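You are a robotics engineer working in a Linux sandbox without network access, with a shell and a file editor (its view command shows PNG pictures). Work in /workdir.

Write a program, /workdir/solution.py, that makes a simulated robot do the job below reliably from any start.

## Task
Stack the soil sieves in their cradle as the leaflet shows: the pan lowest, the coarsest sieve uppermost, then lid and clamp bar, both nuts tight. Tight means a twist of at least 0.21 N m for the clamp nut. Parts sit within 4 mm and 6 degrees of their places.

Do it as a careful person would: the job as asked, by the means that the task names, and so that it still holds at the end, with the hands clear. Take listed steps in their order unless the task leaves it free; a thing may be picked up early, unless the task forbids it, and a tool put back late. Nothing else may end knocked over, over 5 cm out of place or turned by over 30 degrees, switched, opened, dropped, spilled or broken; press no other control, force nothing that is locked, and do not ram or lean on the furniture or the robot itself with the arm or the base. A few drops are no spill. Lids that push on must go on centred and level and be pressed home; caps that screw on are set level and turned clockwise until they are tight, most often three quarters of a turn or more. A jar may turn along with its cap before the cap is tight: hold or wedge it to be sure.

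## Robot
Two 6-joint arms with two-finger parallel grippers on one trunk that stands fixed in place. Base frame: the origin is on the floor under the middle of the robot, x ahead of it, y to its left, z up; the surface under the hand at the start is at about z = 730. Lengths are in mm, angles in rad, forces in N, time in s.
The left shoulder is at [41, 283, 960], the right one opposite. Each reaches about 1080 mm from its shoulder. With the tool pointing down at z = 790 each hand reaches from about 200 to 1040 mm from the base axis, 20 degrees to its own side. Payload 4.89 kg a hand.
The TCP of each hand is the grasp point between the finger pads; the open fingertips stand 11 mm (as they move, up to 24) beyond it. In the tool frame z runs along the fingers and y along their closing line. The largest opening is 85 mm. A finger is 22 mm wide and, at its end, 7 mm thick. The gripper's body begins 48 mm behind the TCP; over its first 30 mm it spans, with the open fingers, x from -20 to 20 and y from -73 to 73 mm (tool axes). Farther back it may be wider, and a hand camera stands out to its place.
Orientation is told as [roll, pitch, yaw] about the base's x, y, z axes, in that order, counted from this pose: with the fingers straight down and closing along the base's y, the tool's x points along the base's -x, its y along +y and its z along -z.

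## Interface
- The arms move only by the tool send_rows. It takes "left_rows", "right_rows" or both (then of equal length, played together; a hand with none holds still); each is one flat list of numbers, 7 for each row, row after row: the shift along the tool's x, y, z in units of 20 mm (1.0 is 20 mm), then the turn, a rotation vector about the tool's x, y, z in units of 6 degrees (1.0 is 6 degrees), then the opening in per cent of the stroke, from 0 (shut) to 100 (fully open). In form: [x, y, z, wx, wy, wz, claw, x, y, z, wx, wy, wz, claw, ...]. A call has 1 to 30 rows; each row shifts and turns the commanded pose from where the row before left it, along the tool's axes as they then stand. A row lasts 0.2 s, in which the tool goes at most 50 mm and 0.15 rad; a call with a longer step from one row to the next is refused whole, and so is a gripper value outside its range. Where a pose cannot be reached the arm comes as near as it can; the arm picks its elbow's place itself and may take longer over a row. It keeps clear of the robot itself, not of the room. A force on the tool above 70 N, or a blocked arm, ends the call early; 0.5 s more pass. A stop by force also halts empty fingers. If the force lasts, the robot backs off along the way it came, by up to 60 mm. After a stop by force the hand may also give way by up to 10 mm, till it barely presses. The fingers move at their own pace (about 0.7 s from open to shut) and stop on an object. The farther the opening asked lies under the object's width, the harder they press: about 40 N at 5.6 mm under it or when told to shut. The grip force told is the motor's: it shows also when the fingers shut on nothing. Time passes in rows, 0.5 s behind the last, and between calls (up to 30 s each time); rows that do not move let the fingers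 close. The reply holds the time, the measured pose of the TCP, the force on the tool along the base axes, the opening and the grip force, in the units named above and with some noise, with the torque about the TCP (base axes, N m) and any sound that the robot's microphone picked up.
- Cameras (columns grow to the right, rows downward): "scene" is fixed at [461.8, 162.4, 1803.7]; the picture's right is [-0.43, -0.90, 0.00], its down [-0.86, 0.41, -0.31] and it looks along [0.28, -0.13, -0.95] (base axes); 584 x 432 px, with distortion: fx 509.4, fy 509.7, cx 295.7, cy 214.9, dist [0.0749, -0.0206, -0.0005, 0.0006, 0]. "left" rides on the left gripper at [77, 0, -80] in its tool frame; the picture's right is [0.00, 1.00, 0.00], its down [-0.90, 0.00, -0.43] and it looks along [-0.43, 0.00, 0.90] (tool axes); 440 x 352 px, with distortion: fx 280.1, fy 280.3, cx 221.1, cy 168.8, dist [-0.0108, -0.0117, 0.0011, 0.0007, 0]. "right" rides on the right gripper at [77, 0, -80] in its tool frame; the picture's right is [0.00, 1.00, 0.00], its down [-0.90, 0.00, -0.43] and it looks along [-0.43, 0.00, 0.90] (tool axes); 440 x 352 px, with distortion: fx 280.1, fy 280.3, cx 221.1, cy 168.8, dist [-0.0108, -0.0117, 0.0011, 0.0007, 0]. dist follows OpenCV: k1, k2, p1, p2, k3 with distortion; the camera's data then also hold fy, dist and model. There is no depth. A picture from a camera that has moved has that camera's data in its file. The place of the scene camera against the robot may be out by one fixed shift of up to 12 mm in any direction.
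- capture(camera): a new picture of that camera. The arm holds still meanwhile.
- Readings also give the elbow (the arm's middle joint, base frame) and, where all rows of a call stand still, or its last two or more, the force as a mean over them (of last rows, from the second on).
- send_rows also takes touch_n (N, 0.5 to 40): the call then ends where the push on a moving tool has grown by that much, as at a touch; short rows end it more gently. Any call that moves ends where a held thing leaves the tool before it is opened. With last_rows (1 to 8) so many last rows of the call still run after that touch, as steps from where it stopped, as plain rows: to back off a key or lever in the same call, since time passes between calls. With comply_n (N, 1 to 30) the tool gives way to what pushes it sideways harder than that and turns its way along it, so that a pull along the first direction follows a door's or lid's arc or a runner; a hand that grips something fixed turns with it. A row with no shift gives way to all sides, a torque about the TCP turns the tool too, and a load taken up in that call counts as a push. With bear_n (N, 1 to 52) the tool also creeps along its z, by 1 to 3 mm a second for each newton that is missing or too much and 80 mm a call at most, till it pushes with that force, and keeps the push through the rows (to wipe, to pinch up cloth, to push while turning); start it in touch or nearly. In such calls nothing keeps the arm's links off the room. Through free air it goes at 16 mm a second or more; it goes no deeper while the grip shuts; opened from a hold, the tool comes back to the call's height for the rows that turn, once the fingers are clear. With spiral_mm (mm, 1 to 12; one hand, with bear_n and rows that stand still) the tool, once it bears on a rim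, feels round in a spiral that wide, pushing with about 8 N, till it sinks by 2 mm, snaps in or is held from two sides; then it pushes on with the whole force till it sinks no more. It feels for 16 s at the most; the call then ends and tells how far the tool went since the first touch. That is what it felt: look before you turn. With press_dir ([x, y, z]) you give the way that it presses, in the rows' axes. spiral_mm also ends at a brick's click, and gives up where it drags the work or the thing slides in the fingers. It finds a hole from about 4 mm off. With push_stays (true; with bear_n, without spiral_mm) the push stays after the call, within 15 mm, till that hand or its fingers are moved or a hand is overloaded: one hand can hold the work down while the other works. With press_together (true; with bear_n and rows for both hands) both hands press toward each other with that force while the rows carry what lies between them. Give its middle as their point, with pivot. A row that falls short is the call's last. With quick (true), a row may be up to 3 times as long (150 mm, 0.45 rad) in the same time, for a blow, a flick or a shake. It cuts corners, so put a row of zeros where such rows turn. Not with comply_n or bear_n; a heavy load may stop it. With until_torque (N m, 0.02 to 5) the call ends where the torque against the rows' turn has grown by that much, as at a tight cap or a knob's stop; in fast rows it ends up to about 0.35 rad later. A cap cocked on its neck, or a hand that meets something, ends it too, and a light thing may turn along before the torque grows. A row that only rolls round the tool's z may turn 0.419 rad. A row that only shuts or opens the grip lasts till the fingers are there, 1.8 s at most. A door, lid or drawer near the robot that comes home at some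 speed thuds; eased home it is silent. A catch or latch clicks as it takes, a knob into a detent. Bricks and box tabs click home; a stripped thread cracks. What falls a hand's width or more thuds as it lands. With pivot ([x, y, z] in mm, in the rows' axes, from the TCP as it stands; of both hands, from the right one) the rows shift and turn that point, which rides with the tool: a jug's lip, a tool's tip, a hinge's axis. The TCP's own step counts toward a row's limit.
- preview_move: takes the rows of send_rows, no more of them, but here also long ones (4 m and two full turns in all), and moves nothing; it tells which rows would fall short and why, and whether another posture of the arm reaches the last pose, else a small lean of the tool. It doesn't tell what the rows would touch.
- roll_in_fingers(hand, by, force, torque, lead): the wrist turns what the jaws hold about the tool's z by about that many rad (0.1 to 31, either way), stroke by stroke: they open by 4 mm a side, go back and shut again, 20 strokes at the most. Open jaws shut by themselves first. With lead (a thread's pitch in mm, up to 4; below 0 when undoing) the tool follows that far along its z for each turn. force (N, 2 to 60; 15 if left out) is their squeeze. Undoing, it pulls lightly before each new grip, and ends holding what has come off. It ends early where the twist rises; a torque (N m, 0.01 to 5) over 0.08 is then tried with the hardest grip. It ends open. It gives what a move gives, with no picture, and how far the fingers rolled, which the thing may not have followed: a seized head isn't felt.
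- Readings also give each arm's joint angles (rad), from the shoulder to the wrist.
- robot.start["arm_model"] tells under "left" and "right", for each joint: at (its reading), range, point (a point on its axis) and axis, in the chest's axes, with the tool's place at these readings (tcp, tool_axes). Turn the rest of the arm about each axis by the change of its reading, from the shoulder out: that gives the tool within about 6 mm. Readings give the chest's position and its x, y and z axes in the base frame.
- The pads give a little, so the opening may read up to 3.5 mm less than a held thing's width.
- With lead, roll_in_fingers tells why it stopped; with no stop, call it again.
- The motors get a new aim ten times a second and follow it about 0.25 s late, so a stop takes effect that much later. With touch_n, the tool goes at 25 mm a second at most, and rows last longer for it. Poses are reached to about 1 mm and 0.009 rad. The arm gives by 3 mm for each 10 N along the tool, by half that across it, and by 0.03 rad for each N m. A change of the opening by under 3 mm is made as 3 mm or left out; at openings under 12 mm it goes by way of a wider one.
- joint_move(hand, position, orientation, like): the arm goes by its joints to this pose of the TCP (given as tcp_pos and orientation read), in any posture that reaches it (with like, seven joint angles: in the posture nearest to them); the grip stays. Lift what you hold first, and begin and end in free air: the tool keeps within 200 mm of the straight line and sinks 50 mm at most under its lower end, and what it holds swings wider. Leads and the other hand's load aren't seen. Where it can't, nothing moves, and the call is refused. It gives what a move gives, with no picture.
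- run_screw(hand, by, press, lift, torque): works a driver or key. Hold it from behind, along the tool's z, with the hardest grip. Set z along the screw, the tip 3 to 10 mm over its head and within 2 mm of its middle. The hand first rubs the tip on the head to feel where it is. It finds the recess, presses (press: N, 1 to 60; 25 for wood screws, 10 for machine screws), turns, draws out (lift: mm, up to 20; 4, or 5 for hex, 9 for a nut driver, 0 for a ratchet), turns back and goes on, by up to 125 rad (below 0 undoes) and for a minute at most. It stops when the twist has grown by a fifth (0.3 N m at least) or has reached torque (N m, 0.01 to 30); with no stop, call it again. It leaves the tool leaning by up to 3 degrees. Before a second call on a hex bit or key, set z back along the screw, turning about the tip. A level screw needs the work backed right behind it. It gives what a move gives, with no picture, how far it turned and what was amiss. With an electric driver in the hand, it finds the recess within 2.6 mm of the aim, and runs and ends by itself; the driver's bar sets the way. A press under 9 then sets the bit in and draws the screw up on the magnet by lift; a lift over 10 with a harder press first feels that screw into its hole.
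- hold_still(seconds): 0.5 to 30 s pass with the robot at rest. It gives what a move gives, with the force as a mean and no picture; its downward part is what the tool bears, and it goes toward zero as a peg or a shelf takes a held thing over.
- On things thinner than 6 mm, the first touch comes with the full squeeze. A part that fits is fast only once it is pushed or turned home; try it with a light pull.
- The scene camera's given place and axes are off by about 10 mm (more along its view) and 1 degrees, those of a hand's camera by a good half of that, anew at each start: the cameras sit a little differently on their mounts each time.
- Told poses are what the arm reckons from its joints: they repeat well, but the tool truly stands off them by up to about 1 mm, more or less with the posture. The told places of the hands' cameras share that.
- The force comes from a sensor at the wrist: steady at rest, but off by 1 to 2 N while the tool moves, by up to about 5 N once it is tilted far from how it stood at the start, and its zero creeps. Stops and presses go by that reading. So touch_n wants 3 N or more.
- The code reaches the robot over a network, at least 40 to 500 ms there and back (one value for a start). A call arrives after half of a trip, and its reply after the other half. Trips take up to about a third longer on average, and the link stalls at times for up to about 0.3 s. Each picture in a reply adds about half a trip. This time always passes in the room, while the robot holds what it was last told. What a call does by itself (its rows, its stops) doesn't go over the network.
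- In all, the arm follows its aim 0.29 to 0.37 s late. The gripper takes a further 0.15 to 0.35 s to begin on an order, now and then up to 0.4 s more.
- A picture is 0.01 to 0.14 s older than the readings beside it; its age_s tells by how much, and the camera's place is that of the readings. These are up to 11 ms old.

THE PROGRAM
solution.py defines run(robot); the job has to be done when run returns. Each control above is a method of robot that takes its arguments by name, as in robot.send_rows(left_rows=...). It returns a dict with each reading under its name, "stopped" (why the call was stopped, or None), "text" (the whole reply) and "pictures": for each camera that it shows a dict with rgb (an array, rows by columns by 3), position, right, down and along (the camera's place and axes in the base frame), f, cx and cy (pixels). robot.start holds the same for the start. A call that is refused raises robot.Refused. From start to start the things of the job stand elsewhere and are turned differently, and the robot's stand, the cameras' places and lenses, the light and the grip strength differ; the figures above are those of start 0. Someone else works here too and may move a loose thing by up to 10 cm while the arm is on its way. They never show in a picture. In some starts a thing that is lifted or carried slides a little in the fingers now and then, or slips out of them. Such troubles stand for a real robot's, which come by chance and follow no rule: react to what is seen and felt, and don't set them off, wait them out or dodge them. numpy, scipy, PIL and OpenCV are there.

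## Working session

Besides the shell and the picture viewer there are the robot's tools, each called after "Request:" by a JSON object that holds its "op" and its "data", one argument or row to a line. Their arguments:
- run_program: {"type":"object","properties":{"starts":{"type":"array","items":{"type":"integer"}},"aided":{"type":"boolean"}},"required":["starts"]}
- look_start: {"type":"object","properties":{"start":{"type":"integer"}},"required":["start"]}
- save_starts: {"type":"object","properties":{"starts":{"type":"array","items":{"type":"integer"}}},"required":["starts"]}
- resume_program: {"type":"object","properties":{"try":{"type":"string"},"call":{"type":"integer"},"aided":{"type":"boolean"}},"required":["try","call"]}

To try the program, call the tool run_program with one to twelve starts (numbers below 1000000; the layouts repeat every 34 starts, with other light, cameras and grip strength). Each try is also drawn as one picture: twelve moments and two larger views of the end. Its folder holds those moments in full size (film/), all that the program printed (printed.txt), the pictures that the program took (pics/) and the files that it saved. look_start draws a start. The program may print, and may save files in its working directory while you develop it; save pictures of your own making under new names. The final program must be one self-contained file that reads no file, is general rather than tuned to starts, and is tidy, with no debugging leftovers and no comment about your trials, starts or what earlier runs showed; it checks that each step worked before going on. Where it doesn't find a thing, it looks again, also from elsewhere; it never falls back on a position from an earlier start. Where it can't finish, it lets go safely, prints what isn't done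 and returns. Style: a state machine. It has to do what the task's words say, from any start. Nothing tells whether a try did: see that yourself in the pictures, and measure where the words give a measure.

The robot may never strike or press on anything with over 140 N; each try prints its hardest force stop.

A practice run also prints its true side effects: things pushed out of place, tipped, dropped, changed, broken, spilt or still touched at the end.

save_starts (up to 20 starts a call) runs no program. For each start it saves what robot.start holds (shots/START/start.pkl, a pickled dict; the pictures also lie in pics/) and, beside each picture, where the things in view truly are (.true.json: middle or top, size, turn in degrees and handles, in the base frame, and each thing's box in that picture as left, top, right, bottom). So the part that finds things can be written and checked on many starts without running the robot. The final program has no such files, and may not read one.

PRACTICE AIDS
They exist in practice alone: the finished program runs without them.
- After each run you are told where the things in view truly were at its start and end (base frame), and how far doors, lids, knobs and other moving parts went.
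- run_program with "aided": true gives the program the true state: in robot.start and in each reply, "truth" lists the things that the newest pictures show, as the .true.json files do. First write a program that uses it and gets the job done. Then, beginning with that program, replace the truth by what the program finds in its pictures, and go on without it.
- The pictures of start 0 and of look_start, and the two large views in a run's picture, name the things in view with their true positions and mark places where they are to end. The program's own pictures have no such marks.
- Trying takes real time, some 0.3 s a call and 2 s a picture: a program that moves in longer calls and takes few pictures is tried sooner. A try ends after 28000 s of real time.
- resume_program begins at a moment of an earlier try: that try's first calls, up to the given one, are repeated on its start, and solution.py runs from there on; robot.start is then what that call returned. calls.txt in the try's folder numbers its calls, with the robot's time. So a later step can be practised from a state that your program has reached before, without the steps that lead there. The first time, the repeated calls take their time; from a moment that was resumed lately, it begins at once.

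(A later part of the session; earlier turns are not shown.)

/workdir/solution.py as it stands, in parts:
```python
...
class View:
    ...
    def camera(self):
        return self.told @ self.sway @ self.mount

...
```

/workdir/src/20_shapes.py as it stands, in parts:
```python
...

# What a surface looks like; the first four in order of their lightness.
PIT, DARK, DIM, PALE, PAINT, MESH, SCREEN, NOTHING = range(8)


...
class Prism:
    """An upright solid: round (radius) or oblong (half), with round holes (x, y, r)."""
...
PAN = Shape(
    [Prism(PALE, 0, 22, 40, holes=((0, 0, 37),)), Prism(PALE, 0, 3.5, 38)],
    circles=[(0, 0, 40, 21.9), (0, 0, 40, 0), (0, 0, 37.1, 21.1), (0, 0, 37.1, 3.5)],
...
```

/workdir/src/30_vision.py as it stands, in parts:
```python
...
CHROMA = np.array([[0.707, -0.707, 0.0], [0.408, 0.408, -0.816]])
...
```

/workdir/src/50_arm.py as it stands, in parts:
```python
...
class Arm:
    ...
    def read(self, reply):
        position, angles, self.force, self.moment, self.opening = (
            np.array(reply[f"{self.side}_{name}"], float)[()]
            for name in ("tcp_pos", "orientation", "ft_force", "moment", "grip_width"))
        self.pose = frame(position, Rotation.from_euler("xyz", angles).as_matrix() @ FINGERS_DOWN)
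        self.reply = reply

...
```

```bash
cd /workdir && cat src/30_vision.py src/40_finding.py
```

```text
# --------------------------------------------------------------- pictures

CHROMA = np.array([[0.707, -0.707, 0.0], [0.408, 0.408, -0.816]])


@dataclass
class Camera:
    """What is learnt about a hand camera: the error of its mount and its colour cast."""
    mount: np.ndarray = field(default_factory=frame)
    cast: np.ndarray = field(default_factory=lambda: np.ones(3))


class View:
    """A hand camera's picture."""

    def __init__(self, picture, camera, tool, opening):
        axes = np.column_stack([picture[k] for k in ("right", "down", "along")])
        self.told = frame(picture["position"], Rotation.from_matrix(axes).as_matrix())
        self.camera = camera
        self.sway = np.eye(4)
        self.screens = [Body(fingers_shape(opening), tool)]
        self.focal = np.array([picture["f"], picture.get("fy", picture["f"])], float)
        self.middle = np.array([picture["cx"], picture["cy"]], float)
        self.dist = np.array(picture.get("dist", np.zeros(5)), float)
        rgb = np.asarray(picture["rgb"], np.float32)
        self.size = np.array(rgb.shape[1::-1])
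        self.rgb = cv2.GaussianBlur(rgb * (120 / max(np.percentile(rgb, 70), 20)), (0, 0), 0.6)

    @property
    def pose(self):
        return self.told @ self.sway @ self.camera.mount

    @property
    def eye(self):
        return self.pose[:3, 3]

    def project(self, points):
        local = apply(inverse(self.pose), points)
        depth = np.maximum(local[..., 2], 1e-3)
        x, y = np.clip(local[..., 0] / depth, -1.5, 1.5), np.clip(local[..., 1] / depth, -1.5, 1.5)
        k1, k2, p1, p2, k3 = self.dist
        r2 = x * x + y * y
        radial = 1 + r2 * (k1 + r2 * (k2 + r2 * k3))
        u = x * radial + 2 * p1 * x * y + p2 * (r2 + 2 * x * x)
        v = y * radial + p1 * (r2 + 2 * y * y) + 2 * p2 * x * y
        return np.stack([u, v], -1) * self.focal + self.middle

    def shows(self, pixels, margin=4):
        return np.all((pixels > margin) & (pixels < self.size - 1 - margin), axis=-1)

    def sample(self, pixels, image=None):
        """Colours at a two-dimensional array of pixels."""
        pixels = pixels.astype(np.float32)
        return cv2.remap(self.rgb if image is None else image, pixels[..., 0], pixels[..., 1],
                         cv2.INTER_LINEAR, borderMode=cv2.BORDER_REPLICATE)


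class Outline:
    """The edges of a body that a view should show, and the picture's edges near them."""

    STEP = 0.5

    def __init__(self, view, body, others, reach):
        eye = view.eye
        points, tangents = body.shape.edges(apply(inverse(body.pose), eye))
        world = apply(body.pose, points)
        tangents = tangents @ body.pose[:3, :3].T
        distance = np.linalg.norm(world - eye, axis=1)
        rays = (world - eye) / distance[:, None]
        across = unit(np.cross(tangents, rays))
        pixel = (distance / view.focal[0])[:, None]
        pixels = view.project(world)
        along = unit(view.project(world + tangents * pixel) - pixels)
        normals = along[:, ::-1] * (1, -1)
        scale = np.sum((view.project(world + across * pixel) - pixels) * normals, axis=1)
        normals *= np.sign(scale)[:, None]

        casts = unit(np.vstack([world + k * across * np.maximum(1.3 * pixel, 0.8) for k in (-1, 0, 1)]) - eye)
        depth, stuff = (a.reshape(3, -1) for a in first_hit([body], eye, casts))
        cover, behind = (a.reshape(3, -1) for a in first_hit([*others, *view.screens], eye, casts))
        stuff = np.where(cover < depth, behind, stuff)
        seen = view.shows(pixels) & (depth[1] > distance - 2.5) & np.all(cover > distance - 1, axis=0)
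        seen &= np.all(stuff != SCREEN, axis=0) & (np.abs(np.sum(tangents * rays, axis=1)) < 0.97)
        seen &= (stuff[0] != stuff[2]) | (stuff[0] == PALE)

        self.groups = body.shape.last_groups[seen] #DEV
        self.view, self.count, self.whole = view, int(seen.sum()), len(seen)
        self.points, self.across, self.pixels = points[seen], across[seen], pixels[seen]
        self.normals, self.scale = normals[seen], np.abs(scale[seen]) / pixel[seen, 0]
        self.offsets = np.arange(-reach, reach + 0.01, self.STEP)
        self.strength = np.zeros((self.count, len(self.offsets)))
        if self.count:
            self.strength = self.contrast(along[seen], stuff[0, seen], stuff[2, seen], body.paint)

    def contrast(self, along, before, after, paint):
        """Edge strength across each edge point, counting only steps of the right kind."""
        steps = np.arange(-2, len(self.offsets) + 2) * self.STEP + self.offsets[0]
        line = self.pixels[:, None] + steps[None, :, None] * self.normals[:, None]
        colours = sum(self.view.sample(line + k * along[:, None]) for k in (-1.2, 0, 1.2)) / 3
        change = (colours[:, 4:] + colours[:, 3:-1] - colours[:, 1:-3] - colours[:, :-4]) / 2
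        strength = np.linalg.norm(change, axis=2) / (colours.mean(axis=(1, 2))[:, None] + 30)
        lighter = np.minimum(after, PALE) - np.minimum(before, PALE)
        strength[lighter[:, None] * change.sum(axis=2) < 0] = 0
        if paint is not None:
            richer = (after == PAINT).astype(int) - (before == PAINT)
            tint = (colours @ (paint @ CHROMA)) / (colours.mean(axis=2) + 15)
            gain = richer[:, None] * (tint[:, 4:] - tint[:, :-4])
            strength *= np.where(richer[:, None] != 0, np.clip(gain / 0.015, 0, 1), 1)
        return strength

    def matches(self, spread):
        """For each point the offset (pixels) of the likeliest edge, and how plain that edge is."""
        left, mid, right = self.strength[:, :-2], self.strength[:, 1:-1], self.strength[:, 2:]
        liking = np.sqrt(mid) * (mid >= left) * (mid > right)
        liking = liking * np.exp(-0.5 * (self.offsets[1:-1] / spread) ** 2)
        rows, best = np.arange(self.count), liking.argmax(axis=1)
        a, b, c = left[rows, best], mid[rows, best], right[rows, best]
        fine = np.clip(0.5 * (a - c) / np.minimum(a - 2 * b + c, -1e-9), -0.5, 0.5)
        plain = np.clip((b - 0.025) / 0.09, 0, 1) * (liking[rows, best] > 0)
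        return self.offsets[1:-1][best] + fine * self.STEP, plain

    def agreement(self):
        offsets, plain = self.matches(1.5)
        return float(np.sum(plain * np.exp(-0.5 * (offsets / 0.9) ** 2)))


def rate(body, views, others=()):
    """The share of the body's visible edges that the pictures bear out."""
    outlines = [Outline(view, body, others, 3) for view in views]
    return sum(o.agreement() for o in outlines) / max(sum(o.count for o in outlines), 30 * len(views))


def fit(body, views, freedom, others=(), reaches=(6, 4, 3, 2, 2), calibrate=False):
    """The body moved so that its edges lie on those in the pictures.

    freedom holds the expected errors of its place (3) and turn (3) along the base axes.  With
    calibrate, the camera's mount is fitted too, and so is a slight sway of each view.
    """
    start, pose = body.pose, body.pose
    spreads = np.array(freedom, float)
    if calibrate:
        spreads = np.r_[spreads, MOUNT_ERROR, np.tile(SWAY_ERROR, len(views))]
    for reach in reaches:
        rows, misses, weights = [], [], []
        for k, view in enumerate(views):
            outline = Outline(view, body.at(pose), others, reach + 1)
            offsets, plain = outline.matches(reach * 0.7)
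            world, across = apply(pose, outline.points), outline.across
            row = np.zeros((outline.count, len(spreads)))
            row[:, :6] = np.hstack([across, np.cross(world - pose[:3, 3], across)])
            if calibrate:
                axes = view.pose[:3, :3]
                row[:, 6:12] = -np.hstack([across @ axes, np.cross(world - view.eye, across) @ axes])
                row[:, 12 + 6 * k:18 + 6 * k] = row[:, 6:12]
            rows.append(row * outline.scale[:, None])
            misses.append(offsets)
            weights.append(plain)
        rows, misses, weights = np.vstack(rows), np.concatenate(misses), np.concatenate(weights)
        drift = [pose[:3, 3] - start[:3, 3], turn_between(start, pose)]
        if calibrate:
            for error in [views[0].camera.mount] + [view.sway for view in views]:
                drift += [error[:3, 3], turn_between(np.eye(4), error)]
        step = np.zeros(len(spreads))
        for width in np.geomspace(reach * 0.7, 0.5, 5):
            trust = weights / (1 + ((misses - rows @ step) / width) ** 2) ** 2
            step = np.linalg.solve(rows.T @ (rows * trust[:, None]) + np.diag(spreads ** -2),
                                   rows.T @ (misses * trust) - np.concatenate(drift) / spreads ** 2)
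        pose = moved(pose, step[:3], step[3:6])
        if calibrate:
            changes = [frame(s[:3], turn(s[3:])) for s in step[6:].reshape(-1, 6)]
            views[0].camera.mount = views[0].camera.mount @ changes[0]
            for view, change in zip(views, changes[1:]):
                view.sway = view.sway @ change
    body = body.at(pose)
    body.match = rate(body, views, others)
    return body


MOUNT_ERROR = (5, 5, 5, 0.012, 0.012, 0.012)
SWAY_ERROR = (0.15, 0.15, 0.15, 0.0004, 0.0004, 0.0004)


# ----------------------------------------------------------------- finding

WORKTOP = ((520.0, 1090.0), (-720.0, 720.0))
TABLE_TINT = np.array([1.07, 1.005, 0.92])
HUES = {"yellow": 75, "blue": -112, "red": 33, "green": 154, "orange": 50, "purple": -65}


def level_grid(xs, ys, height):
    return np.stack(np.meshgrid(xs, ys, [height], indexing="ij"), -1)[:, :, 0]


def colour_cast(views, table):
    """A camera's cast, from the bare table: the warmer of the light surfaces that it sees."""
    grid = level_grid(np.arange(640, 1000, 8.0), np.arange(-560, 560, 8.0), table)
    colours = np.vstack([view.sample(view.project(grid))[view.shows(view.project(grid))] for view in views])
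    colours = colours[(colours.mean(axis=1) > 70) & (colours.max(axis=1) < 250)]
    warmth = colours[:, 0] / (colours[:, 2] + 1)
    low, high = np.percentile(warmth, [55, 85])
    return np.median(colours[(warmth >= low) & (warmth <= high)], axis=0) / TABLE_TINT


def tone(body, views, stuff, others=()):
    """Lightness (the table's is 1), saturation and hue in degrees of the body's surfaces of that stuff."""
    steps = np.linspace(-1, 1, 41) * body.shape.size
    points = apply(body.pose, level_grid(steps, steps, 0.7 * body.shape.face).reshape(-1, 3))
    colours = [np.ones((1, 3))]
    for view in views:
        rays, pixels = unit(points - view.eye), view.project(points)
        depth, met = first_hit([body], view.eye, rays)
        free = (first_hit([*others, *view.screens], view.eye, rays)[0] > depth) & view.shows(pixels)
        colours.append(view.sample(pixels[None])[0][free & np.isin(met, stuff)] / view.camera.cast)
    colour = np.median(np.vstack(colours), axis=0)
    a, b = CHROMA @ colour / colour.mean()
    return colour.mean(), np.hypot(a, b), np.degrees(np.arctan2(b, a))


def name_of(body, views, others=()):
    """The name of the thing that has this shape and these colours; None if there is none."""
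    shape = body.shape
    light, saturation, hue = tone(body, views, {SIEVE: [PAINT], NUT: [DARK, DIM]}.get(shape, [PALE]), others)
    if shape is SIEVE:
        colour = min(HUES, key=lambda name: abs(wrap(HUES[name] - hue, 360)))
        return f"{colour} sieve" if saturation > 0.25 and abs(wrap(HUES[colour] - hue, 360)) < 30 else None
    if shape is NUT:
        return "nut" if light < 0.55 and saturation < 0.2 else None
    if shape is CRADLE and tone(body, views, [DARK], others)[0] > 0.75 * light:
        return None
    name = {CRADLE: "cradle", PAN: "pan", LID: "lid", BAR: "bar"}[shape]
    return name if light > 0.35 and saturation < 0.2 else None


def paint_of(name):
    hue = HUES.get(name.split()[0])
    return None if hue is None else compass(np.radians(hue))[:2]


class Plan:
    """A view redrawn as from straight above, as a field of edge directions."""

    CELL = 2.0

    def __init__(self, view, height, area=WORKTOP):
        self.view, self.height = view, height
        grid = level_grid(*(np.arange(*span, self.CELL) for span in area), height)
        pixels = view.project(grid)
        inside = view.shows(pixels, 2) & (np.linalg.norm(grid - view.eye, axis=2) < 1.6 * (view.eye[2] - height))
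        window = np.ix_(inside.any(axis=1) | ~inside.any(), inside.any(axis=0) | ~inside.any())
        self.grid = grid[window]
        picture = cv2.GaussianBlur(view.sample(pixels[window]), (0, 0), 0.5)
        gx, gy = (g / (picture.mean(axis=2, keepdims=True) + 30) for g in np.gradient(picture, axis=(0, 1)))
        edges = np.stack([np.sum(gx * gx - gy * gy, axis=2), np.sum(2 * gx * gy, axis=2)]) * inside[window]
        self.edges = (edges / (np.hypot(*edges) + 0.04 ** 2)).astype(np.float32)

    def spot(self, shape, foot, count=5, least=0.2):
        """Upright poses, standing at about this height, where the shape's top face fits the edges best."""
        eye = self.view.eye
        scale = (eye[2] - self.height) / (eye[2] - foot - shape.face)
        top = np.abs(shape.points[:, 2] - shape.face) < 3.1
        half = int(shape.size * scale / self.CELL) + 8
        yaws = np.arange(1 if shape.round else 30) * np.pi / 30
        answers = []
        for yaw in yaws:
            cells = np.round(shape.points[top] @ turn(UP * yaw).T * scale / self.CELL).astype(int) + half
            along = 2 * (np.arctan2(shape.tangents[top, 1], shape.tangents[top, 0]) + yaw)
            answer = 0
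            for edges, part in zip(self.edges, (-np.cos(along), -np.sin(along))):
                kernel = np.zeros((2 * half + 1, 2 * half + 1), np.float32)
                np.add.at(kernel, (cells[:, 0], cells[:, 1]), part / len(part))
                answer = answer + cv2.filter2D(edges, -1, cv2.GaussianBlur(kernel, (0, 0), 0.8),
                                               borderType=cv2.BORDER_CONSTANT)
            answers.append(answer)
        best = np.max(answers, axis=0)
        peaks = np.argwhere((best >= cv2.dilate(best, np.ones((13, 13)))) & (best > least))
        peaks = sorted(map(tuple, peaks), key=lambda cell: -best[cell])[:count]
        self.scores = [best[c] for c in peaks] #DEV
        return [frame(eye + (self.grid[cell] - eye) / scale - UP * shape.face,
                      turn(UP * yaws[np.argmax([answer[cell] for answer in answers])])) for cell in peaks]


def sightings(views, table, shapes, area=WORKTOP, others=()):
    """Named things of these shapes in the views, the likeliest first."""
    found = []
    for view in views:
        plan = Plan(view, table + 25, area)
        for shape in shapes:
            for pose in plan.spot(shape, table if shape is CRADLE else table + 7):
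                slant = 1e-3 if shape is CRADLE else 0.15
                body = fit(Body(shape, pose), [view], (8, 8, 3, slant, slant, 0.05), others, (5, 3, 2))
                name = name_of(body, [view], others)
                if name:
                    found.append((name, body))
    return sorted(found, key=lambda entry: -entry[1].match)


def calibrate(cradle, views):
    """Fit the cradle and the mount of the camera that took these views; return the cradle."""
    camera, trials = views[0].camera, []
    before = camera.mount
    for shift in [np.zeros(3), *(12 * np.eye(3)), *(-12 * np.eye(3))]:
        camera.mount = moved(before, shift)
        for view in views:
            view.sway = np.eye(4)
        body = fit(cradle, views, (10, 10, 6, 1e-3, 1e-3, 0.05), reaches=(16, 12, 9, 6, 4, 3, 2, 2), calibrate=True)
        trials.append((body, camera.mount))
        if min(rate(body, [view]) for view in views) > 0.72:
            break
    body, camera.mount = max(trials, key=lambda trial: trial[0].match)
    return body


def measure(body, views, others=(), reach=12):
    """The body fitted to the views, from whichever of several slants fits best."""
    shape = body.shape
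    if shape is CRADLE:
        return fit(body, views, (8, 8, 2, 1e-3, 1e-3, 0.05), others, (reach, 8, 6, 4, 3, 2, 2))
    freedom = (8, 8, 8, 0.2, 0.2, 0.1)
    middle = frame(UP * 0.75 * shape.face)
    slants = [np.zeros(3), *(compass(np.arange(6) * np.pi / 3) * (0.6 if shape is NUT else 0.22))]
    trials = [fit(body.at(moved(body.pose @ middle, rotation=slant) @ inverse(middle)), views, freedom, others,
                  (reach, 0.7 * reach, 5, 3, 2)) for slant in slants]
    best = max(trials, key=lambda trial: trial.match)
    trials = [fit(best.at(best.pose @ frame(UP * rise)), views, freedom, others, (3, 2, 2)) for rise in (0, -2.5, 2.5)]
    return max(trials, key=lambda trial: trial.match)
```

```bash
cd /workdir && cat src/50_arm.py; cat tmp/dev.py tmp/ds.py tmp/c5.py tmp/mk.sh
```

```text
# -------------------------------------------------------------------- arms

STROKE = 85.0
WRIST_RADIUS = 55.0
MOST_TWIST = np.radians(160)


class Arm:
    """One arm: its readings, its reach, and moves between poses in the base frame."""

    def __init__(self, robot, side):
        self.robot, self.side = robot, side
        self.outward = 1 if side == "left" else -1
        self.camera = Camera()
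        self.claw = 100.0
        self.read(robot.start)
        self.aim = self.pose
        self.eye = apply(inverse(self.pose), robot.start["pictures"][side]["position"])
        self.measure(robot.start)

    def measure(self, start):
        """Take the lengths of the links from the arm's model."""
        model = start["arm_model"][self.side]
        chest = frame(start["chest position"], np.array(start["chest axes"]).T)
        base, _, _, elbow, wrist, bend, flange = apply(chest, model["point"])
        hinge, along = np.array(model["axis"][1]), np.array(model["tool_axes"][2])
        centre = flange + along * ((bend - flange) @ along)
        upper = elbow - base
        self.base = base
        self.hand_length = float(np.linalg.norm(centre - apply(chest, model["tcp"])))
        self.offset = float((centre - base) @ hinge)
        self.link = float((centre - wrist) @ unit(np.cross(along, hinge)))
        self.full_stretch = float(np.linalg.norm(upper - hinge * (upper @ hinge)) + np.linalg.norm(wrist - elbow))

    def read(self, reply):
        position, angles, self.force, self.moment, self.opening = (
            np.array(reply[f"{self.side}_{name}"], float)[()]
            for name in ("tcp_pos", "orientation", "ft_force", "moment", "grip_width"))
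        self.pose = frame(position, Rotation.from_euler("xyz", angles).as_matrix() @ FINGERS_DOWN)
        self.reply = reply

    # What the arm can reach.

    def heading(self, pose):
        """Compass direction in which the arm stretches to this pose."""
        centre = pose[:3, 3] - pose[:3, 2] * self.hand_length - self.base
        return float(np.arctan2(centre[1], centre[0]) - np.arcsin(self.offset / max(np.hypot(*centre[:2]), 200)))

    def wrist(self, pose):
        """The three joints of the wrist at this pose, from the hand toward the elbow."""
        hinge = compass(np.array(self.heading(pose) + np.pi / 2))
        first = pose[:3, 3] - pose[:3, 2] * self.hand_length
        second = first - self.link * unit(np.cross(pose[:3, 2], hinge))
        return np.array([first, second, second - hinge * self.offset])

    def slack(self, pose):
        """How much farther than this pose the arm could stretch."""
        return self.full_stretch - float(np.linalg.norm(self.wrist(pose)[2] - self.base))

    def twist(self, pose):
        """The wrist's turn at this pose, zero with the camera toward the shoulder."""
        return wrap(tool_yaw(pose) - self.heading(pose))

    def reaches(self, pose, spare=6.0):
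        return self.slack(pose) > spare and abs(self.twist(pose)) < MOST_TWIST

    def drawn_in(self, pose, spare=15.0):
        """The pose, brought toward the shoulder if it is too far out."""
        while self.slack(pose) < spare:
            pose = moved(pose, -5 * compass(np.array(self.heading(pose))))
        return pose

    def viewpoint(self, target, bearing, slant, distance):
        """Tool pose from which the camera, looking along the bearing, sees the target past the fingers."""
        ahead = compass(np.array(bearing))
        tilt = slant - np.radians(15)
        pose = tool_pose(np.zeros(3), bearing, UP * np.cos(tilt) - ahead * np.sin(tilt))
        eye = target + distance * (UP * np.cos(slant) - ahead * np.sin(slant))
        return moved(pose, eye - apply(pose, self.eye))

    def path(self, start, goal, pace, turn_pace=0.13):
        """Poses on the straight way to the goal; the wrist never turns through its stop."""
        yaws = [self.heading(p) + self.twist(p) for p in (start, goal)]
        swing = np.hypot(np.linalg.norm(goal[:3, 2] - start[:3, 2]), yaws[1] - yaws[0])
        count = int(np.ceil(max(np.linalg.norm(goal[:3, 3] - start[:3, 3]) / pace, swing / turn_pace, 1e-3)))
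        return [tool_pose(start[:3, 3] * (1 - s) + goal[:3, 3] * s, yaws[0] * (1 - s) + yaws[1] * s,
                          -unit(start[:3, 2] * (1 - s) + goal[:3, 2] * s))
                for s in np.arange(1, count + 1) / count]

    def through(self, goals, pace, turn_pace=0.13):
        poses = [goals[0]]
        for goal in goals[1:]:
            poses += self.path(poses[-1], goal, pace, turn_pace)
        return poses

    # Moving.  Rows count from the commanded pose, which is kept track of as the aim.

    def play(self, poses, **options):
        """Send the rows that lead through the poses.  True where the call ran to its end."""
        poses, rows = [self.aim, *poses], []
        for before, after in zip(poses, poses[1:]):
            step = inverse(before) @ after
            rows += [*step[:3, 3] / 20, *turn_between(np.eye(4), step) / np.radians(6), self.claw]
        self.read(self.robot.send_rows(**{f"{self.side}_rows": [float(v) for v in rows]}, **options))
        stopped = bool(self.reply["stopped"])
        self.aim = min(self.through(poses, 0.25, 0.002), key=self.miss) if stopped else poses[-1]
        push = np.linalg.norm(self.force)
        astray = self.miss(self.aim) > 6 + 0.4 * push
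        if astray or "is now the measured one" in self.reply["text"]:
            self.aim = self.pose
        elif push < 4 and np.linalg.norm(poses[-1][:3, 3] - poses[0][:3, 3]) > 30:
            self.aim = moved(self.aim, 0.3 * (self.pose - self.aim)[:3, 3], 0.3 * turn_between(self.aim, self.pose))
        return not (stopped or astray)

    def miss(self, pose):
        """How far the tool stands from the pose, its turn included."""
        return np.linalg.norm((self.pose - pose)[:3, 3]) + 40 * np.linalg.norm((self.pose - pose)[:3, :3])

    def go(self, *goals, pace=45.0, **options):
        """Move through the goals in straight lines.  True where the last one was reached."""
        poses = self.through([self.aim, *goals], pace)
        return all(self.play(poses[k:k + 30], **options) for k in range(1, len(poses), 30))

    def settle(self, goal):
        """Take out what the last move has left between the tool and the goal."""
        for _ in range(2):
            shift, rotation = (goal - self.pose)[:3, 3], turn_between(self.pose, goal)
            if np.linalg.norm(shift[:2]) > 0.6 or np.linalg.norm(rotation) > 0.008:
                self.go(moved(self.aim, shift, rotation))

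    def grip(self, opening):
        self.claw = float(np.clip(100 * opening / STROKE, 0, 100))
        self.play([self.aim])
        return self.opening

    def rest(self, seconds=0.5):
        self.read(self.robot.hold_still(seconds=seconds))

    def look(self):
        picture = self.robot.capture(camera=self.side)["pictures"][self.side]
        return View(picture, self.camera, self.pose, self.opening)


class Room:
    """What an arm has to keep clear of: the table and the things on it."""

    def __init__(self, arm, table, bodies, opening=None, load=None):
        self.arm, self.table, self.load = arm, table, load
        self.points = np.vstack([body.skin for body in bodies] + [np.zeros((1, 3))])
        self.solids = [Body(PALM, np.eye(4)), Body(fingers_shape(arm.opening if opening is None else opening), np.eye(4))]
        self.solids += [load] if load else []
        self.skin = np.vstack([body.skin for body in self.solids])

    def gap(self, pose):
        """The least distance of the hand, its load and the wrist from any thing."""
        joints = self.arm.wrist(pose)
        joints = np.vstack([joints, (joints[1:] + joints[:-1]) / 2])
        gap = np.linalg.norm(self.points[:, None] - joints, axis=2).min() - WRIST_RADIUS
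        local = apply(inverse(pose), self.points)
        local = local[(np.linalg.norm(local[:, :2], axis=1) < 150) & (local[:, 2] < 100)]
        return min([gap] + [body.distance(local).min() for body in self.solids if len(local)])

    def height(self, pose):
        """How high above the table the lowest point of the hand and its load is."""
        return float(apply(pose, self.skin)[:, 2].min() - self.table)

    def raised(self, pose, height):
        return self.arm.drawn_in(moved(pose, UP * max(height - self.height(pose), 0)))

    def route(self, goal):
        """Waypoints to the goal: the lowest way that passes well clear of all things."""
        arm, ways = self.arm, []
        wanted = min(18.0, self.gap(arm.aim) - 2, self.gap(goal) - 2)
        for height in (70, 130, POST_TOP + 22, POST_TOP + 60):
            way = [self.raised(arm.aim, height), self.raised(goal, height), goal]
            gap = min(self.gap(pose) for pose in arm.through([arm.aim, *way], 25, 0.25))
            if gap >= wanted:
                return way
            ways.append((gap, way))
        return max(ways, key=lambda entry: entry[0])[1]
import pickle,glob,sys,json
for f in sorted(glob.glob('/workdir/src/[0-7]*.py')): exec(compile(open(f).read(),f,'exec'),globals())
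np.set_printoptions(precision=3,suppress=True,linewidth=160)
CAM_IN_TOOL=None
def loadpic(f):
    r=pickle.load(open(f,'rb')); (c,p),=r['pictures'].items(); return c,p,r
def told_mount(start,h):
    p=start[h] if h in start else start['pictures'][h]
    cam=frame(p['position'],Rotation.from_matrix(np.column_stack([p[k] for k in('right','down','along')])).as_matrix())
    tool=frame(start[h+'_tcp_pos'],Rotation.from_euler('xyz',start[h+'_orientation']).as_matrix()@FINGERS_DOWN)
    return inverse(tool)@cam
def oldview(f,mounts,start,opening=85):
    c,p,r=loadpic(f)
    v=View(p,mounts[c],np.eye(4),opening)
    v.tool=v.told@inverse(told_mount(start,c)); v.screens=[Body(fingers_shape(opening),v.tool)]
    return v
def draw(view,bodies,sc=3,others=(),crop=True,gam=0.7,pad=20,size=None):
    img=np.clip(view.rgb/255,0,1)**gam*255
    img=cv2.resize(img.astype(np.uint8)[:,:,::-1],None,fx=sc,fy=sc,interpolation=cv2.INTER_CUBIC).copy()
    P=[]
    for b in bodies:
        o=Outline(view,b,others,3)
        if not o.count: continue
        off,pl=o.matches(1.5); P.append(o.pixels)
        for q,n,d,w in zip(o.pixels,o.normals,off,pl):
            a=((q+.5)*sc-.5); 
            good=w>0.3 and abs(d)<1
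            cv2.circle(img,tuple(np.round(a*16).astype(int)),20,(0,255,0) if good else (0,0,255),-1,cv2.LINE_AA,4)
    if crop and P:
        P=np.vstack(P); lo=np.maximum(P.min(0)-pad,0).astype(int)*sc; hi=(P.max(0)+pad).astype(int)*sc
        img=img[lo[1]:hi[1],lo[0]:hi[0]]
    img=cv2.rotate(img,cv2.ROTATE_180)
    if size: 
        k=size/max(img.shape[:2]); img=cv2.resize(img,None,fx=k,fy=k,interpolation=cv2.INTER_AREA if k<1 else cv2.INTER_CUBIC)
    return img
def label(img,t):
    img=img.copy()
    for k,l in enumerate(str(t).split('\n')): cv2.putText(img,l,(3,13+14*k),0,0.45,(0,0,0),3);cv2.putText(img,l,(3,13+14*k),0,0.45,(0,255,255),1)
    return img
def sheet(ims,out='/workdir/tmp/a.png',cols=3):
    h=max(i.shape[0] for i in ims); w=max(i.shape[1] for i in ims)
    M=np.zeros((-(-len(ims)//cols)*h,cols*w,3),np.uint8)
    for k,i in enumerate(ims): M[k//cols*h:k//cols*h+i.shape[0],k%cols*w:k%cols*w+i.shape[1]]=i
    cv2.imwrite(out,M)
def show(p): return '%s tilt %.1f yaw %.1f'%(np.round(p[:3,3],2),np.degrees(tilt_of(p)),np.degrees(yaw_of(p)))
def shape_fit(make,params,sig,sets,reaches=(3,2,2),verbose=True,mounts=None):
    """sets: list of [pose, views, freedom, paint]; fits params and poses (and mounts) jointly"""
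    names=list(sig); params=dict(params); p0=dict(params); starts=[s[0].copy() for s in sets]
    V=[v for s in sets for v in s[1]]; M=list(mounts or [])
    for reach in reaches:
        rows=[];mis=[];wts=[];a0=len(names)+6*len(sets);a1=a0+6*len(M);n=a1+6*len(V)
        sh=make(**params); alts=[make(**{**params,k:params[k]+1e-4}) for k in names]; vi=-1
        for j,(pose,views,fr,paint) in enumerate(sets):
            for v in views:
                vi+=1
                o=Outline(v,Body(sh,pose,paint),(),reach+1)
                if not o.count: continue
                off,pl=o.matches(reach*.7)
                e=apply(inverse(pose),v.eye); P,_=sh.edges(e)
                idx=[np.argmin(np.abs(P-q).sum(1)) for q in o.points]
                r=np.zeros((o.count,n))
                for k,a in enumerate(alts):
                    Q=a.edges(e)[0]
                    if Q.shape==P.shape: r[:,k]=np.sum(((Q-P)[idx]/1e-4)@pose[:3,:3].T*o.across,1)
                w=apply(pose,o.points)
                r[:,len(names)+6*j:len(names)+6*j+6]=np.hstack([o.across,np.cross(w-pose[:3,3],o.across)])
                ax=v.pose[:3,:3]; cj=-np.hstack([o.across@ax,np.cross(w-v.eye,o.across)@ax])
                for k,m in enumerate(M):
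                    if m is v.camera.mount: r[:,a0+6*k:a0+6*k+6]=cj
                r[:,a1+6*vi:a1+6*vi+6]=cj
                rows.append(r*o.scale[:,None]);mis.append(off);wts.append(pl)
        A=np.vstack(rows);m=np.concatenate(mis);w=np.concatenate(wts)
        sp=np.r_[[sig[k] for k in names],np.concatenate([s[2] for s in sets]),np.tile(MOUNT_ERROR,len(M)),np.tile(SWAY_ERROR,len(V))]
        dr=np.r_[[params[k]-p0[k] for k in names],np.concatenate([np.r_[s[0][:3,3]-a[:3,3],turn_between(a,s[0])] for s,a in zip(sets,starts)]+[np.r_[e[:3,3],turn_between(np.eye(4),e)] for e in M+[v.sway for v in V]])]
        st=np.zeros(n)
        for width in np.geomspace(reach*.7,.6,5):
            t=w/(1+((m-A@st)/width)**2)**2
            H=A.T@(A*t[:,None])+np.diag(sp**-2.)
            st=np.linalg.solve(H,A.T@(m*t)-dr/sp**2)
        for k,nm in enumerate(names): params[nm]+=st[k]
        for j,s in enumerate(sets): d=st[len(names)+6*j:][:6]; s[0]=moved(s[0],d[:3],d[3:])
        for e,d in zip(M+[v.sway for v in V],st[a0:].reshape(-1,6)): e[:]=e@frame(d[:3],turn(d[3:]))
    sd=np.sqrt(np.diag(np.linalg.inv(H)))
    if verbose:
        print(', '.join('%s=%.2f(%.2f)'%(k,params[k],sd[i]) for i,k in enumerate(names)))
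        for s in sets: print('   ',show(s[0]),'match %.2f'%rate(Body(make(**params),s[0],s[3]),s[1]))
        for e in M: print('    mount',e[:3,3],turn_between(np.eye(4),e)*1000)
    return params
exec(open('/workdir/tmp/dev.py').read())
import os,time
def datasets():
    return {int(f.split('start')[1].split('/')[0]):f for f in sorted(glob.glob('/workdir/runs/01[1-9]_start*/data.pkl'))}
def load(s):
    d=pickle.load(open(datasets()[s],'rb')); d['cams']={'left':Camera(),'right':Camera()}
    f='/workdir/tmp/mounts_%d.pkl'%s
    for v in d['views']: v['view']=View(v['picture'],d['cams'][v['side']],v['tool'],v['opening'])
    d['V']=lambda tag,side=None:[v['view'] for v in d['views'] if v['tag']==tag and side in(None,v['side'])]
    return d
def pic(v,sc=1): 
    return cv2.resize(cv2.rotate(np.clip(v.rgb[:,:,::-1]*1.2,0,255).astype(np.uint8),cv2.ROTATE_180),None,fx=sc,fy=sc)

def kind_of(k):
    return {'sieve cradle':'cradle','sieve pan':'pan','sieve lid':'lid','clamp bar':'bar'}.get(k) or ('nut' if 'nut' in k else k.split()[0]+' sieve' if 'soil' in k else None)
SHP=lambda n:{'cradle':CRADLE,'pan':PAN,'lid':LID,'bar':BAR,'nut':NUT}.get(n,SIEVE)
MID={PAN:11,SIEVE:14,LID:14.5,BAR:6,NUT:8,CRADLE:97.5}
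def loadc(s):
    d=load(s); f='/workdir/tmp/cal_%d.pkl'%s; u=d['truth']['sieve cradle']
    if not os.path.exists(f):
        for side,cam in d['cams'].items():
            cam.cast=colour_cast(d['V']('survey',side),730); vs=d['V']('cradle',side)
            b=calibrate(Body(CRADLE,frame((*u['centre'][:2],730),turn(UP*np.radians(u['yaw'])))),vs)
            b.pose[2,3]=730; b=fit(b,vs,(5,5,.01,1e-3,1e-3,.05),calibrate=True); print('cal',s,side,'%.2f'%b.match,cam.mount[:3,3])
        pickle.dump({k:(c.mount,c.cast) for k,c in d['cams'].items()},open(f,'wb'))
    for k,(m,c) in pickle.load(open(f,'rb')).items(): d['cams'][k].mount,d['cams'][k].cast=m,c
    return d
exec(open('/workdir/tmp/ds.py').read())
rng=np.random.default_rng(1); ims=[]; ST={}
for s in sorted(datasets()):
    d=loadc(s)
    for k,u in d['truth'].items():
        n=kind_of(k); vs=d['V'](k)
        if not n or n=='cradle' or not vs: continue
        sh=SHP(n); c=np.array(u['centre']); t0=time.time()
        p=frame((*(c[:2]+rng.normal(0,2.5,2)),737),turn(UP*(np.radians(u['yaw'])+rng.normal(0,.03))))
        b=measure(Body(sh,p,paint_of(n)),vs)
        e=apply(b.pose,UP*MID[sh])-c; dt=np.degrees(tilt_of(b.pose))-u['tilt']
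        nm=name_of(b,vs); ST.setdefault(n,[]).append([*e,dt,b.match,time.time()-t0])
        if np.abs(e).max()>1.6 or abs(dt)>1.5 or b.match<.62 or nm!=n:
            print(s,k,e.round(1),'tilt',u['tilt'],'%+.1f match %.2f'%(dt,b.match),nm)
            ims+=[label(draw(v,[b],3,size=310),'%d %s'%(s,n)) for v in vs]
for n,a in ST.items():
    a=np.array(a); print('%-13s mean'%n,a[:,:4].mean(0).round(2),'sd',a[:,:4].std(0).round(2),'match',np.percentile(a[:,4],[0,50,100]).round(2),'t %.1f'%a[:,5].mean())
if ims: sheet(ims[:36],cols=6)
#!/bin/bash
cd /workdir; cat src/10*.py src/20*.py src/30*.py src/50*.py tmp/exp_head.py $1 > solution.py; python3 -c "import ast;ast.parse(open('solution.py').read())"
```

View /workdir/tmp/a.png

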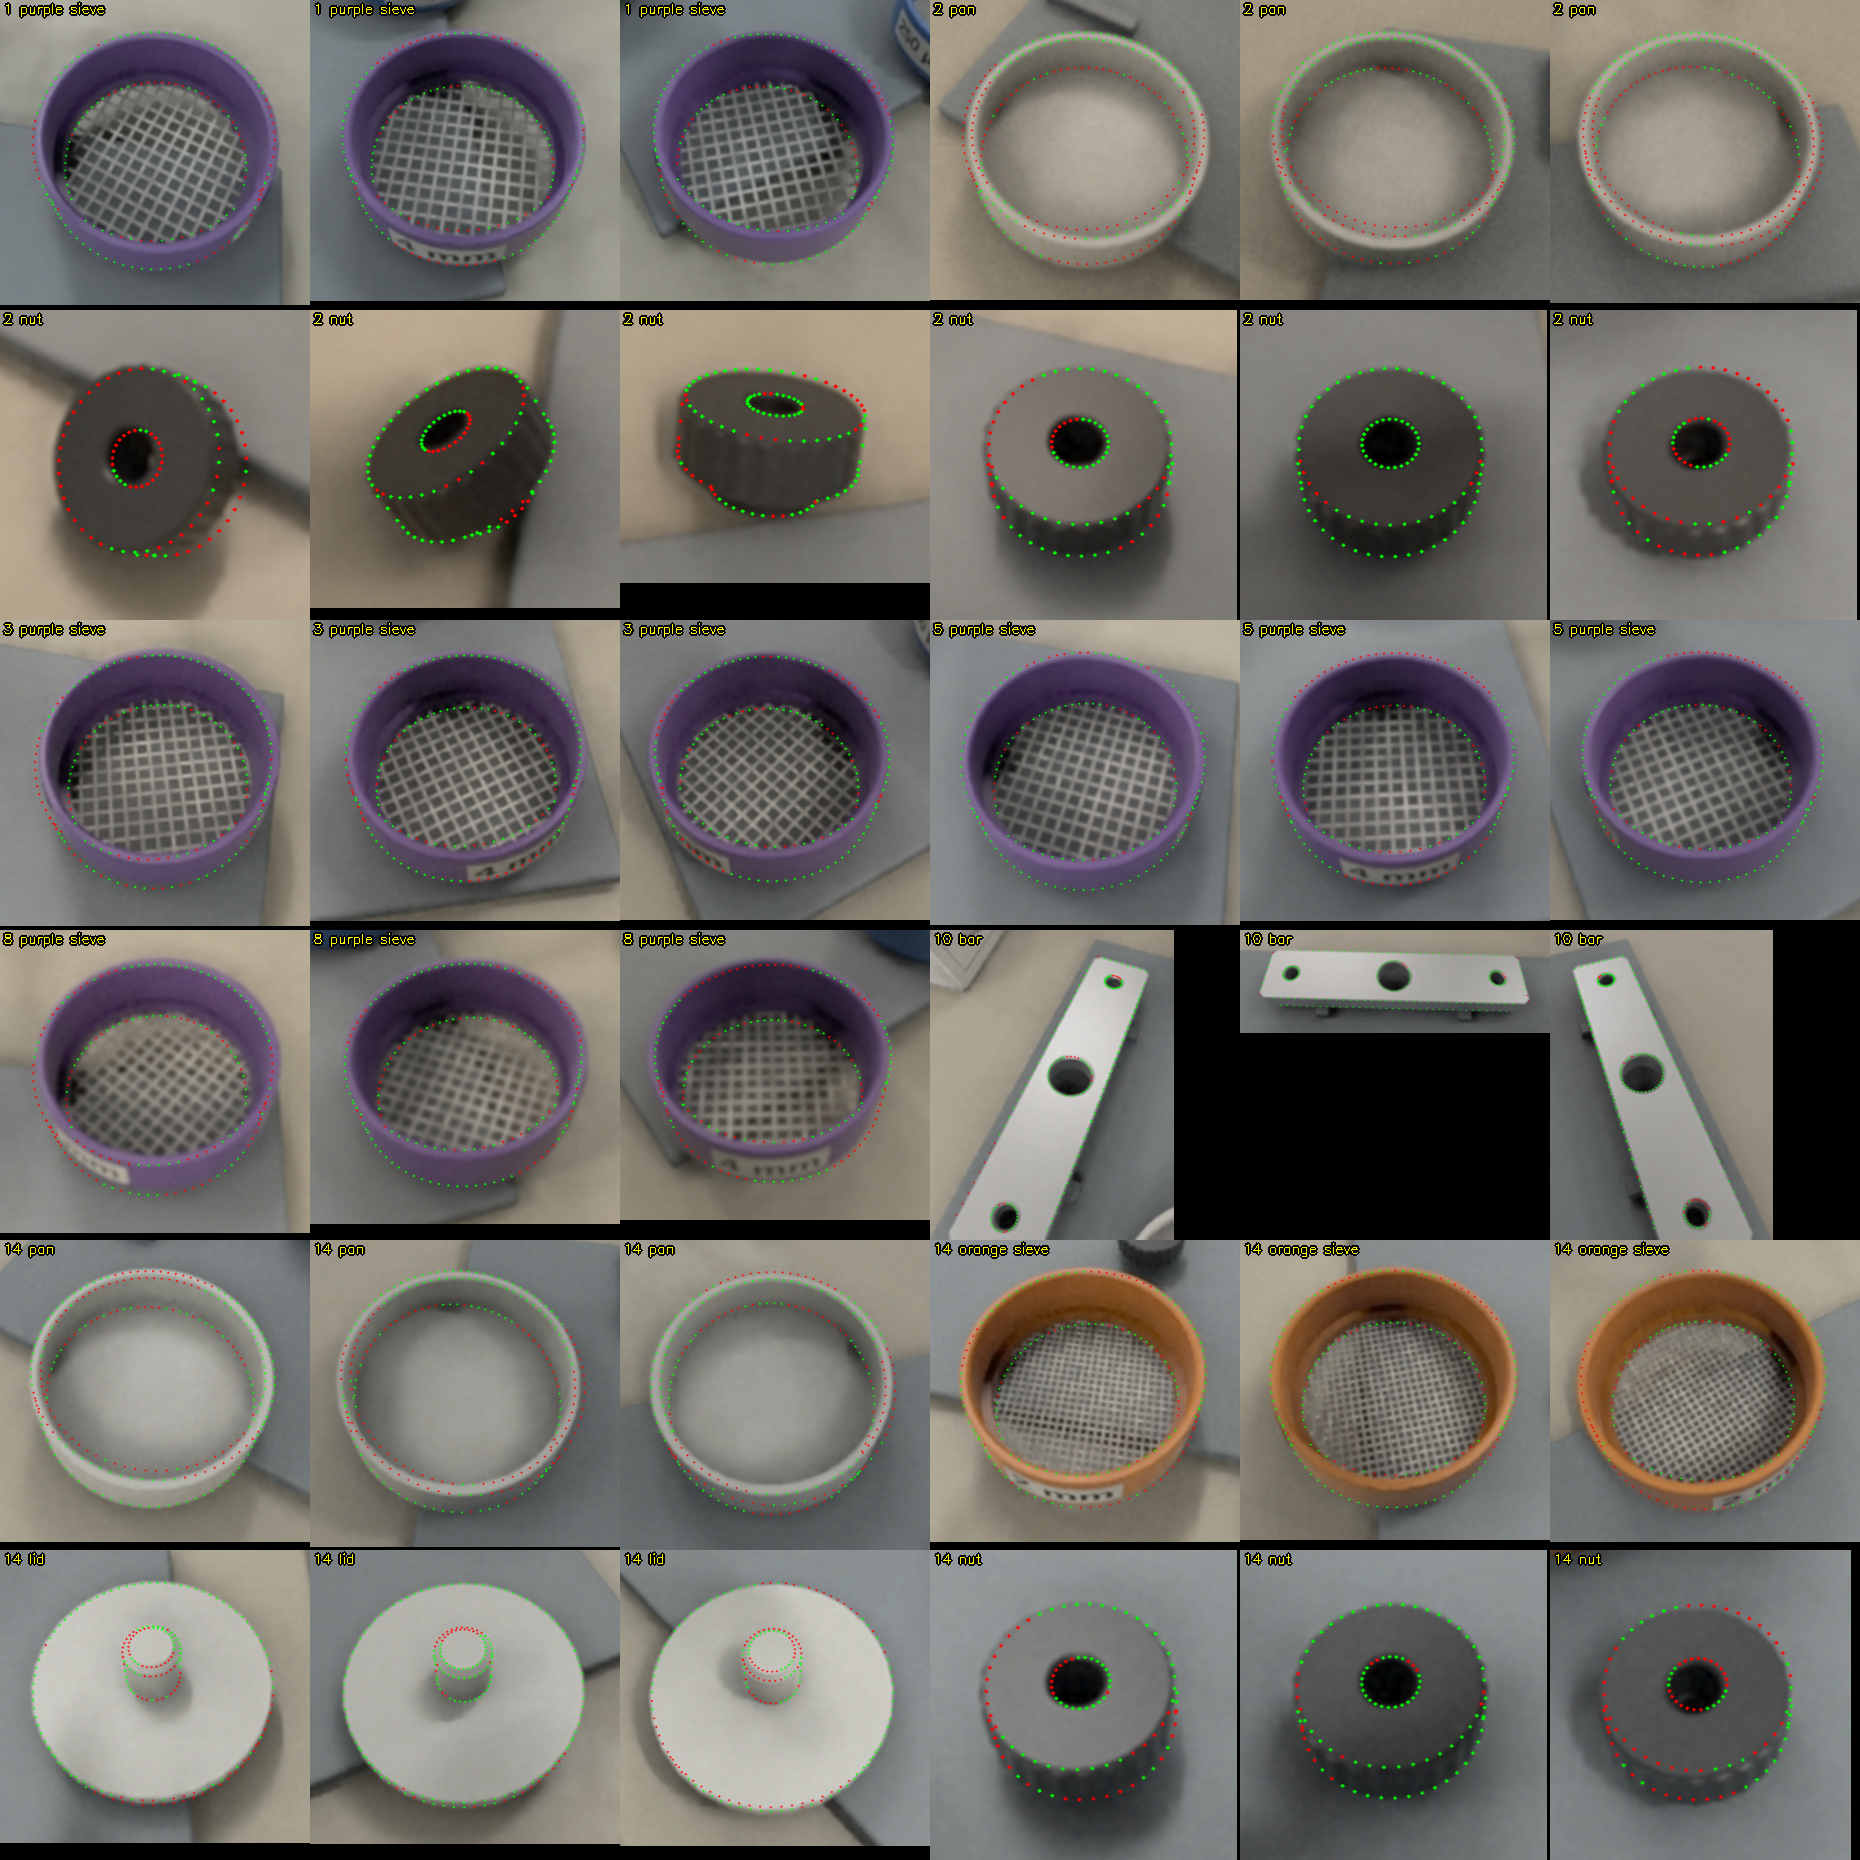

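```bash
cd /workdir && cp -r src tmp/src_bak1 && python3 - <<'E'
import re
p='src/20_shapes.py'; s=open(p).read()
s=s.replace('''# What a surface looks like; the first four in order of their lightness.
PIT, DARK, DIM, PALE, PAINT, MESH, SCREEN, NOTHING = range(8)
''','''# What a surface looks like, and which of two neighbouring surfaces is the lighter one.
PIT, DARK, DIM, SHADE, PALE, PAINT, MESH, SCREEN, NOTHING = range(9)
LIGHTER = np.sign(np.subtract.outer(*[np.minimum(np.arange(9), SHADE)] * 2))
LIGHTER[PALE, SHADE], LIGHTER[SHADE, PALE] = 1, -1
''')
s=s.replace("[Prism(PALE, 0, 22, 40, holes=((0, 0, 37),)), Prism(PALE, 0, 3.5, 38)],","[Prism(SHADE, 0, 21.9, 40, holes=((0, 0, 37),)), Prism(PALE, 21.9, 22, 40, holes=((0, 0, 37),)),\n     Prism(PALE, 0, 3.5, 38)],")
open(p,'w').write(s)
p='src/30_vision.py'; s=open(p).read()
old=s[s.index("        strength = np.linalg.norm(change, axis=2)"):s.index("    def matches")]
new='''        level = colours.mean(axis=(1, 2))[:, None] + 30
        strength = np.linalg.norm(change, axis=2) / level
        strength[LIGHTER[after, before][:, None] * change.sum(axis=2) < 0] = 0
        if paint is None:
            return strength
        richer = ((after == PAINT).astype(int) - (before == PAINT))[:, None]
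        cast = self.view.camera.cast
        gain = richer * (change * cast.mean() / cast @ (paint @ CHROMA)) / level
        return np.where(richer == 0, strength, np.maximum(GAIN * gain, 0))

'''
s=s.replace(old,new).replace("MOUNT_ERROR = (","GAIN = 2.0\nMOUNT_ERROR = (")
open(p,'w').write(s)
E
python3 tmp/c5.py
```

```text
1 sieve pan [ 0.3 -0.8  0. ] tilt 11 -0.2 match 0.57 pan
2 clamp nut 0 [-0.5  0.7 -0.5] tilt 36 -0.9 match 0.59 nut
2 clamp nut 1 [-0.3  1.2  0.6] tilt 0 +1.6 match 0.67 nut
10 clamp bar [0.6 0.7 0. ] tilt 0 +2.7 match 0.83 bar
14 sieve lid [-0.1  1.3  0.4] tilt 0 +0.1 match 0.61 lid
14 clamp nut 0 [-0.4  0.3  0.2] tilt 0 +0.9 match 0.58 nut
14 clamp nut 1 [-0.3  0.7  0. ] tilt 0 +1.3 match 0.58 nut
15 clamp nut 0 [ 0.  -1.6  0. ] tilt 0 +0.7 match 0.77 nut
18 sieve pan [0.2 0.4 0. ] tilt 0 +0.3 match 0.61 pan
23 sieve pan [-0.  -0.7  0.9] tilt 0 +0.2 match 0.62 pan
pan           mean [0.11 0.16 0.15 0.19] sd [0.26 0.53 0.26 0.21] match [0.57 0.72 0.77] t 0.4
yellow sieve  mean [0.21 0.16 0.   0.07] sd [0.48 0.66 0.16 0.17] match [0.7  0.88 0.9 ] t 0.4
blue sieve    mean [0.03 0.09 0.33 0.25] sd [0.42 0.42 0.24 0.16] match [0.67 0.8  0.86] t 0.4
red sieve     mean [0.12 0.13 0.11 0.2 ] sd [0.47 0.72 0.15 0.13] match [0.69 0.85 0.9 ] t 0.4
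green sieve   mean [ 0.06  0.12  0.01 -0.  ] sd [0.53 0.5  0.19 0.34] match [0.69 0.75 0.83] t 0.4
orange sieve  mean [0.19 0.32 0.05 0.31] sd [0.52 0.74 0.18 0.34] match [0.67 0.85 0.88] t 0.4
purple sieve  mean [0.12 0.18 0.08 0.29] sd [0.5  0.47 0.24 0.31] match [0.67 0.77 0.8 ] t 0.4
lid           mean [0.31 0.35 0.46 0.18] sd [0.56 0.52 0.19 0.16] match [0.61 0.72 0.78] t 0.4
bar           mean [0.13 0.22 0.15 0.25] sd [0.57 0.38 0.44 0.79] match [0.71 0.81 0.86] t 0.4
nut           mean [-0.01  0.13  0.08  0.79] sd [0.48 0.63 0.3  0.56] match [0.58 0.78 0.84] t 0.3
```

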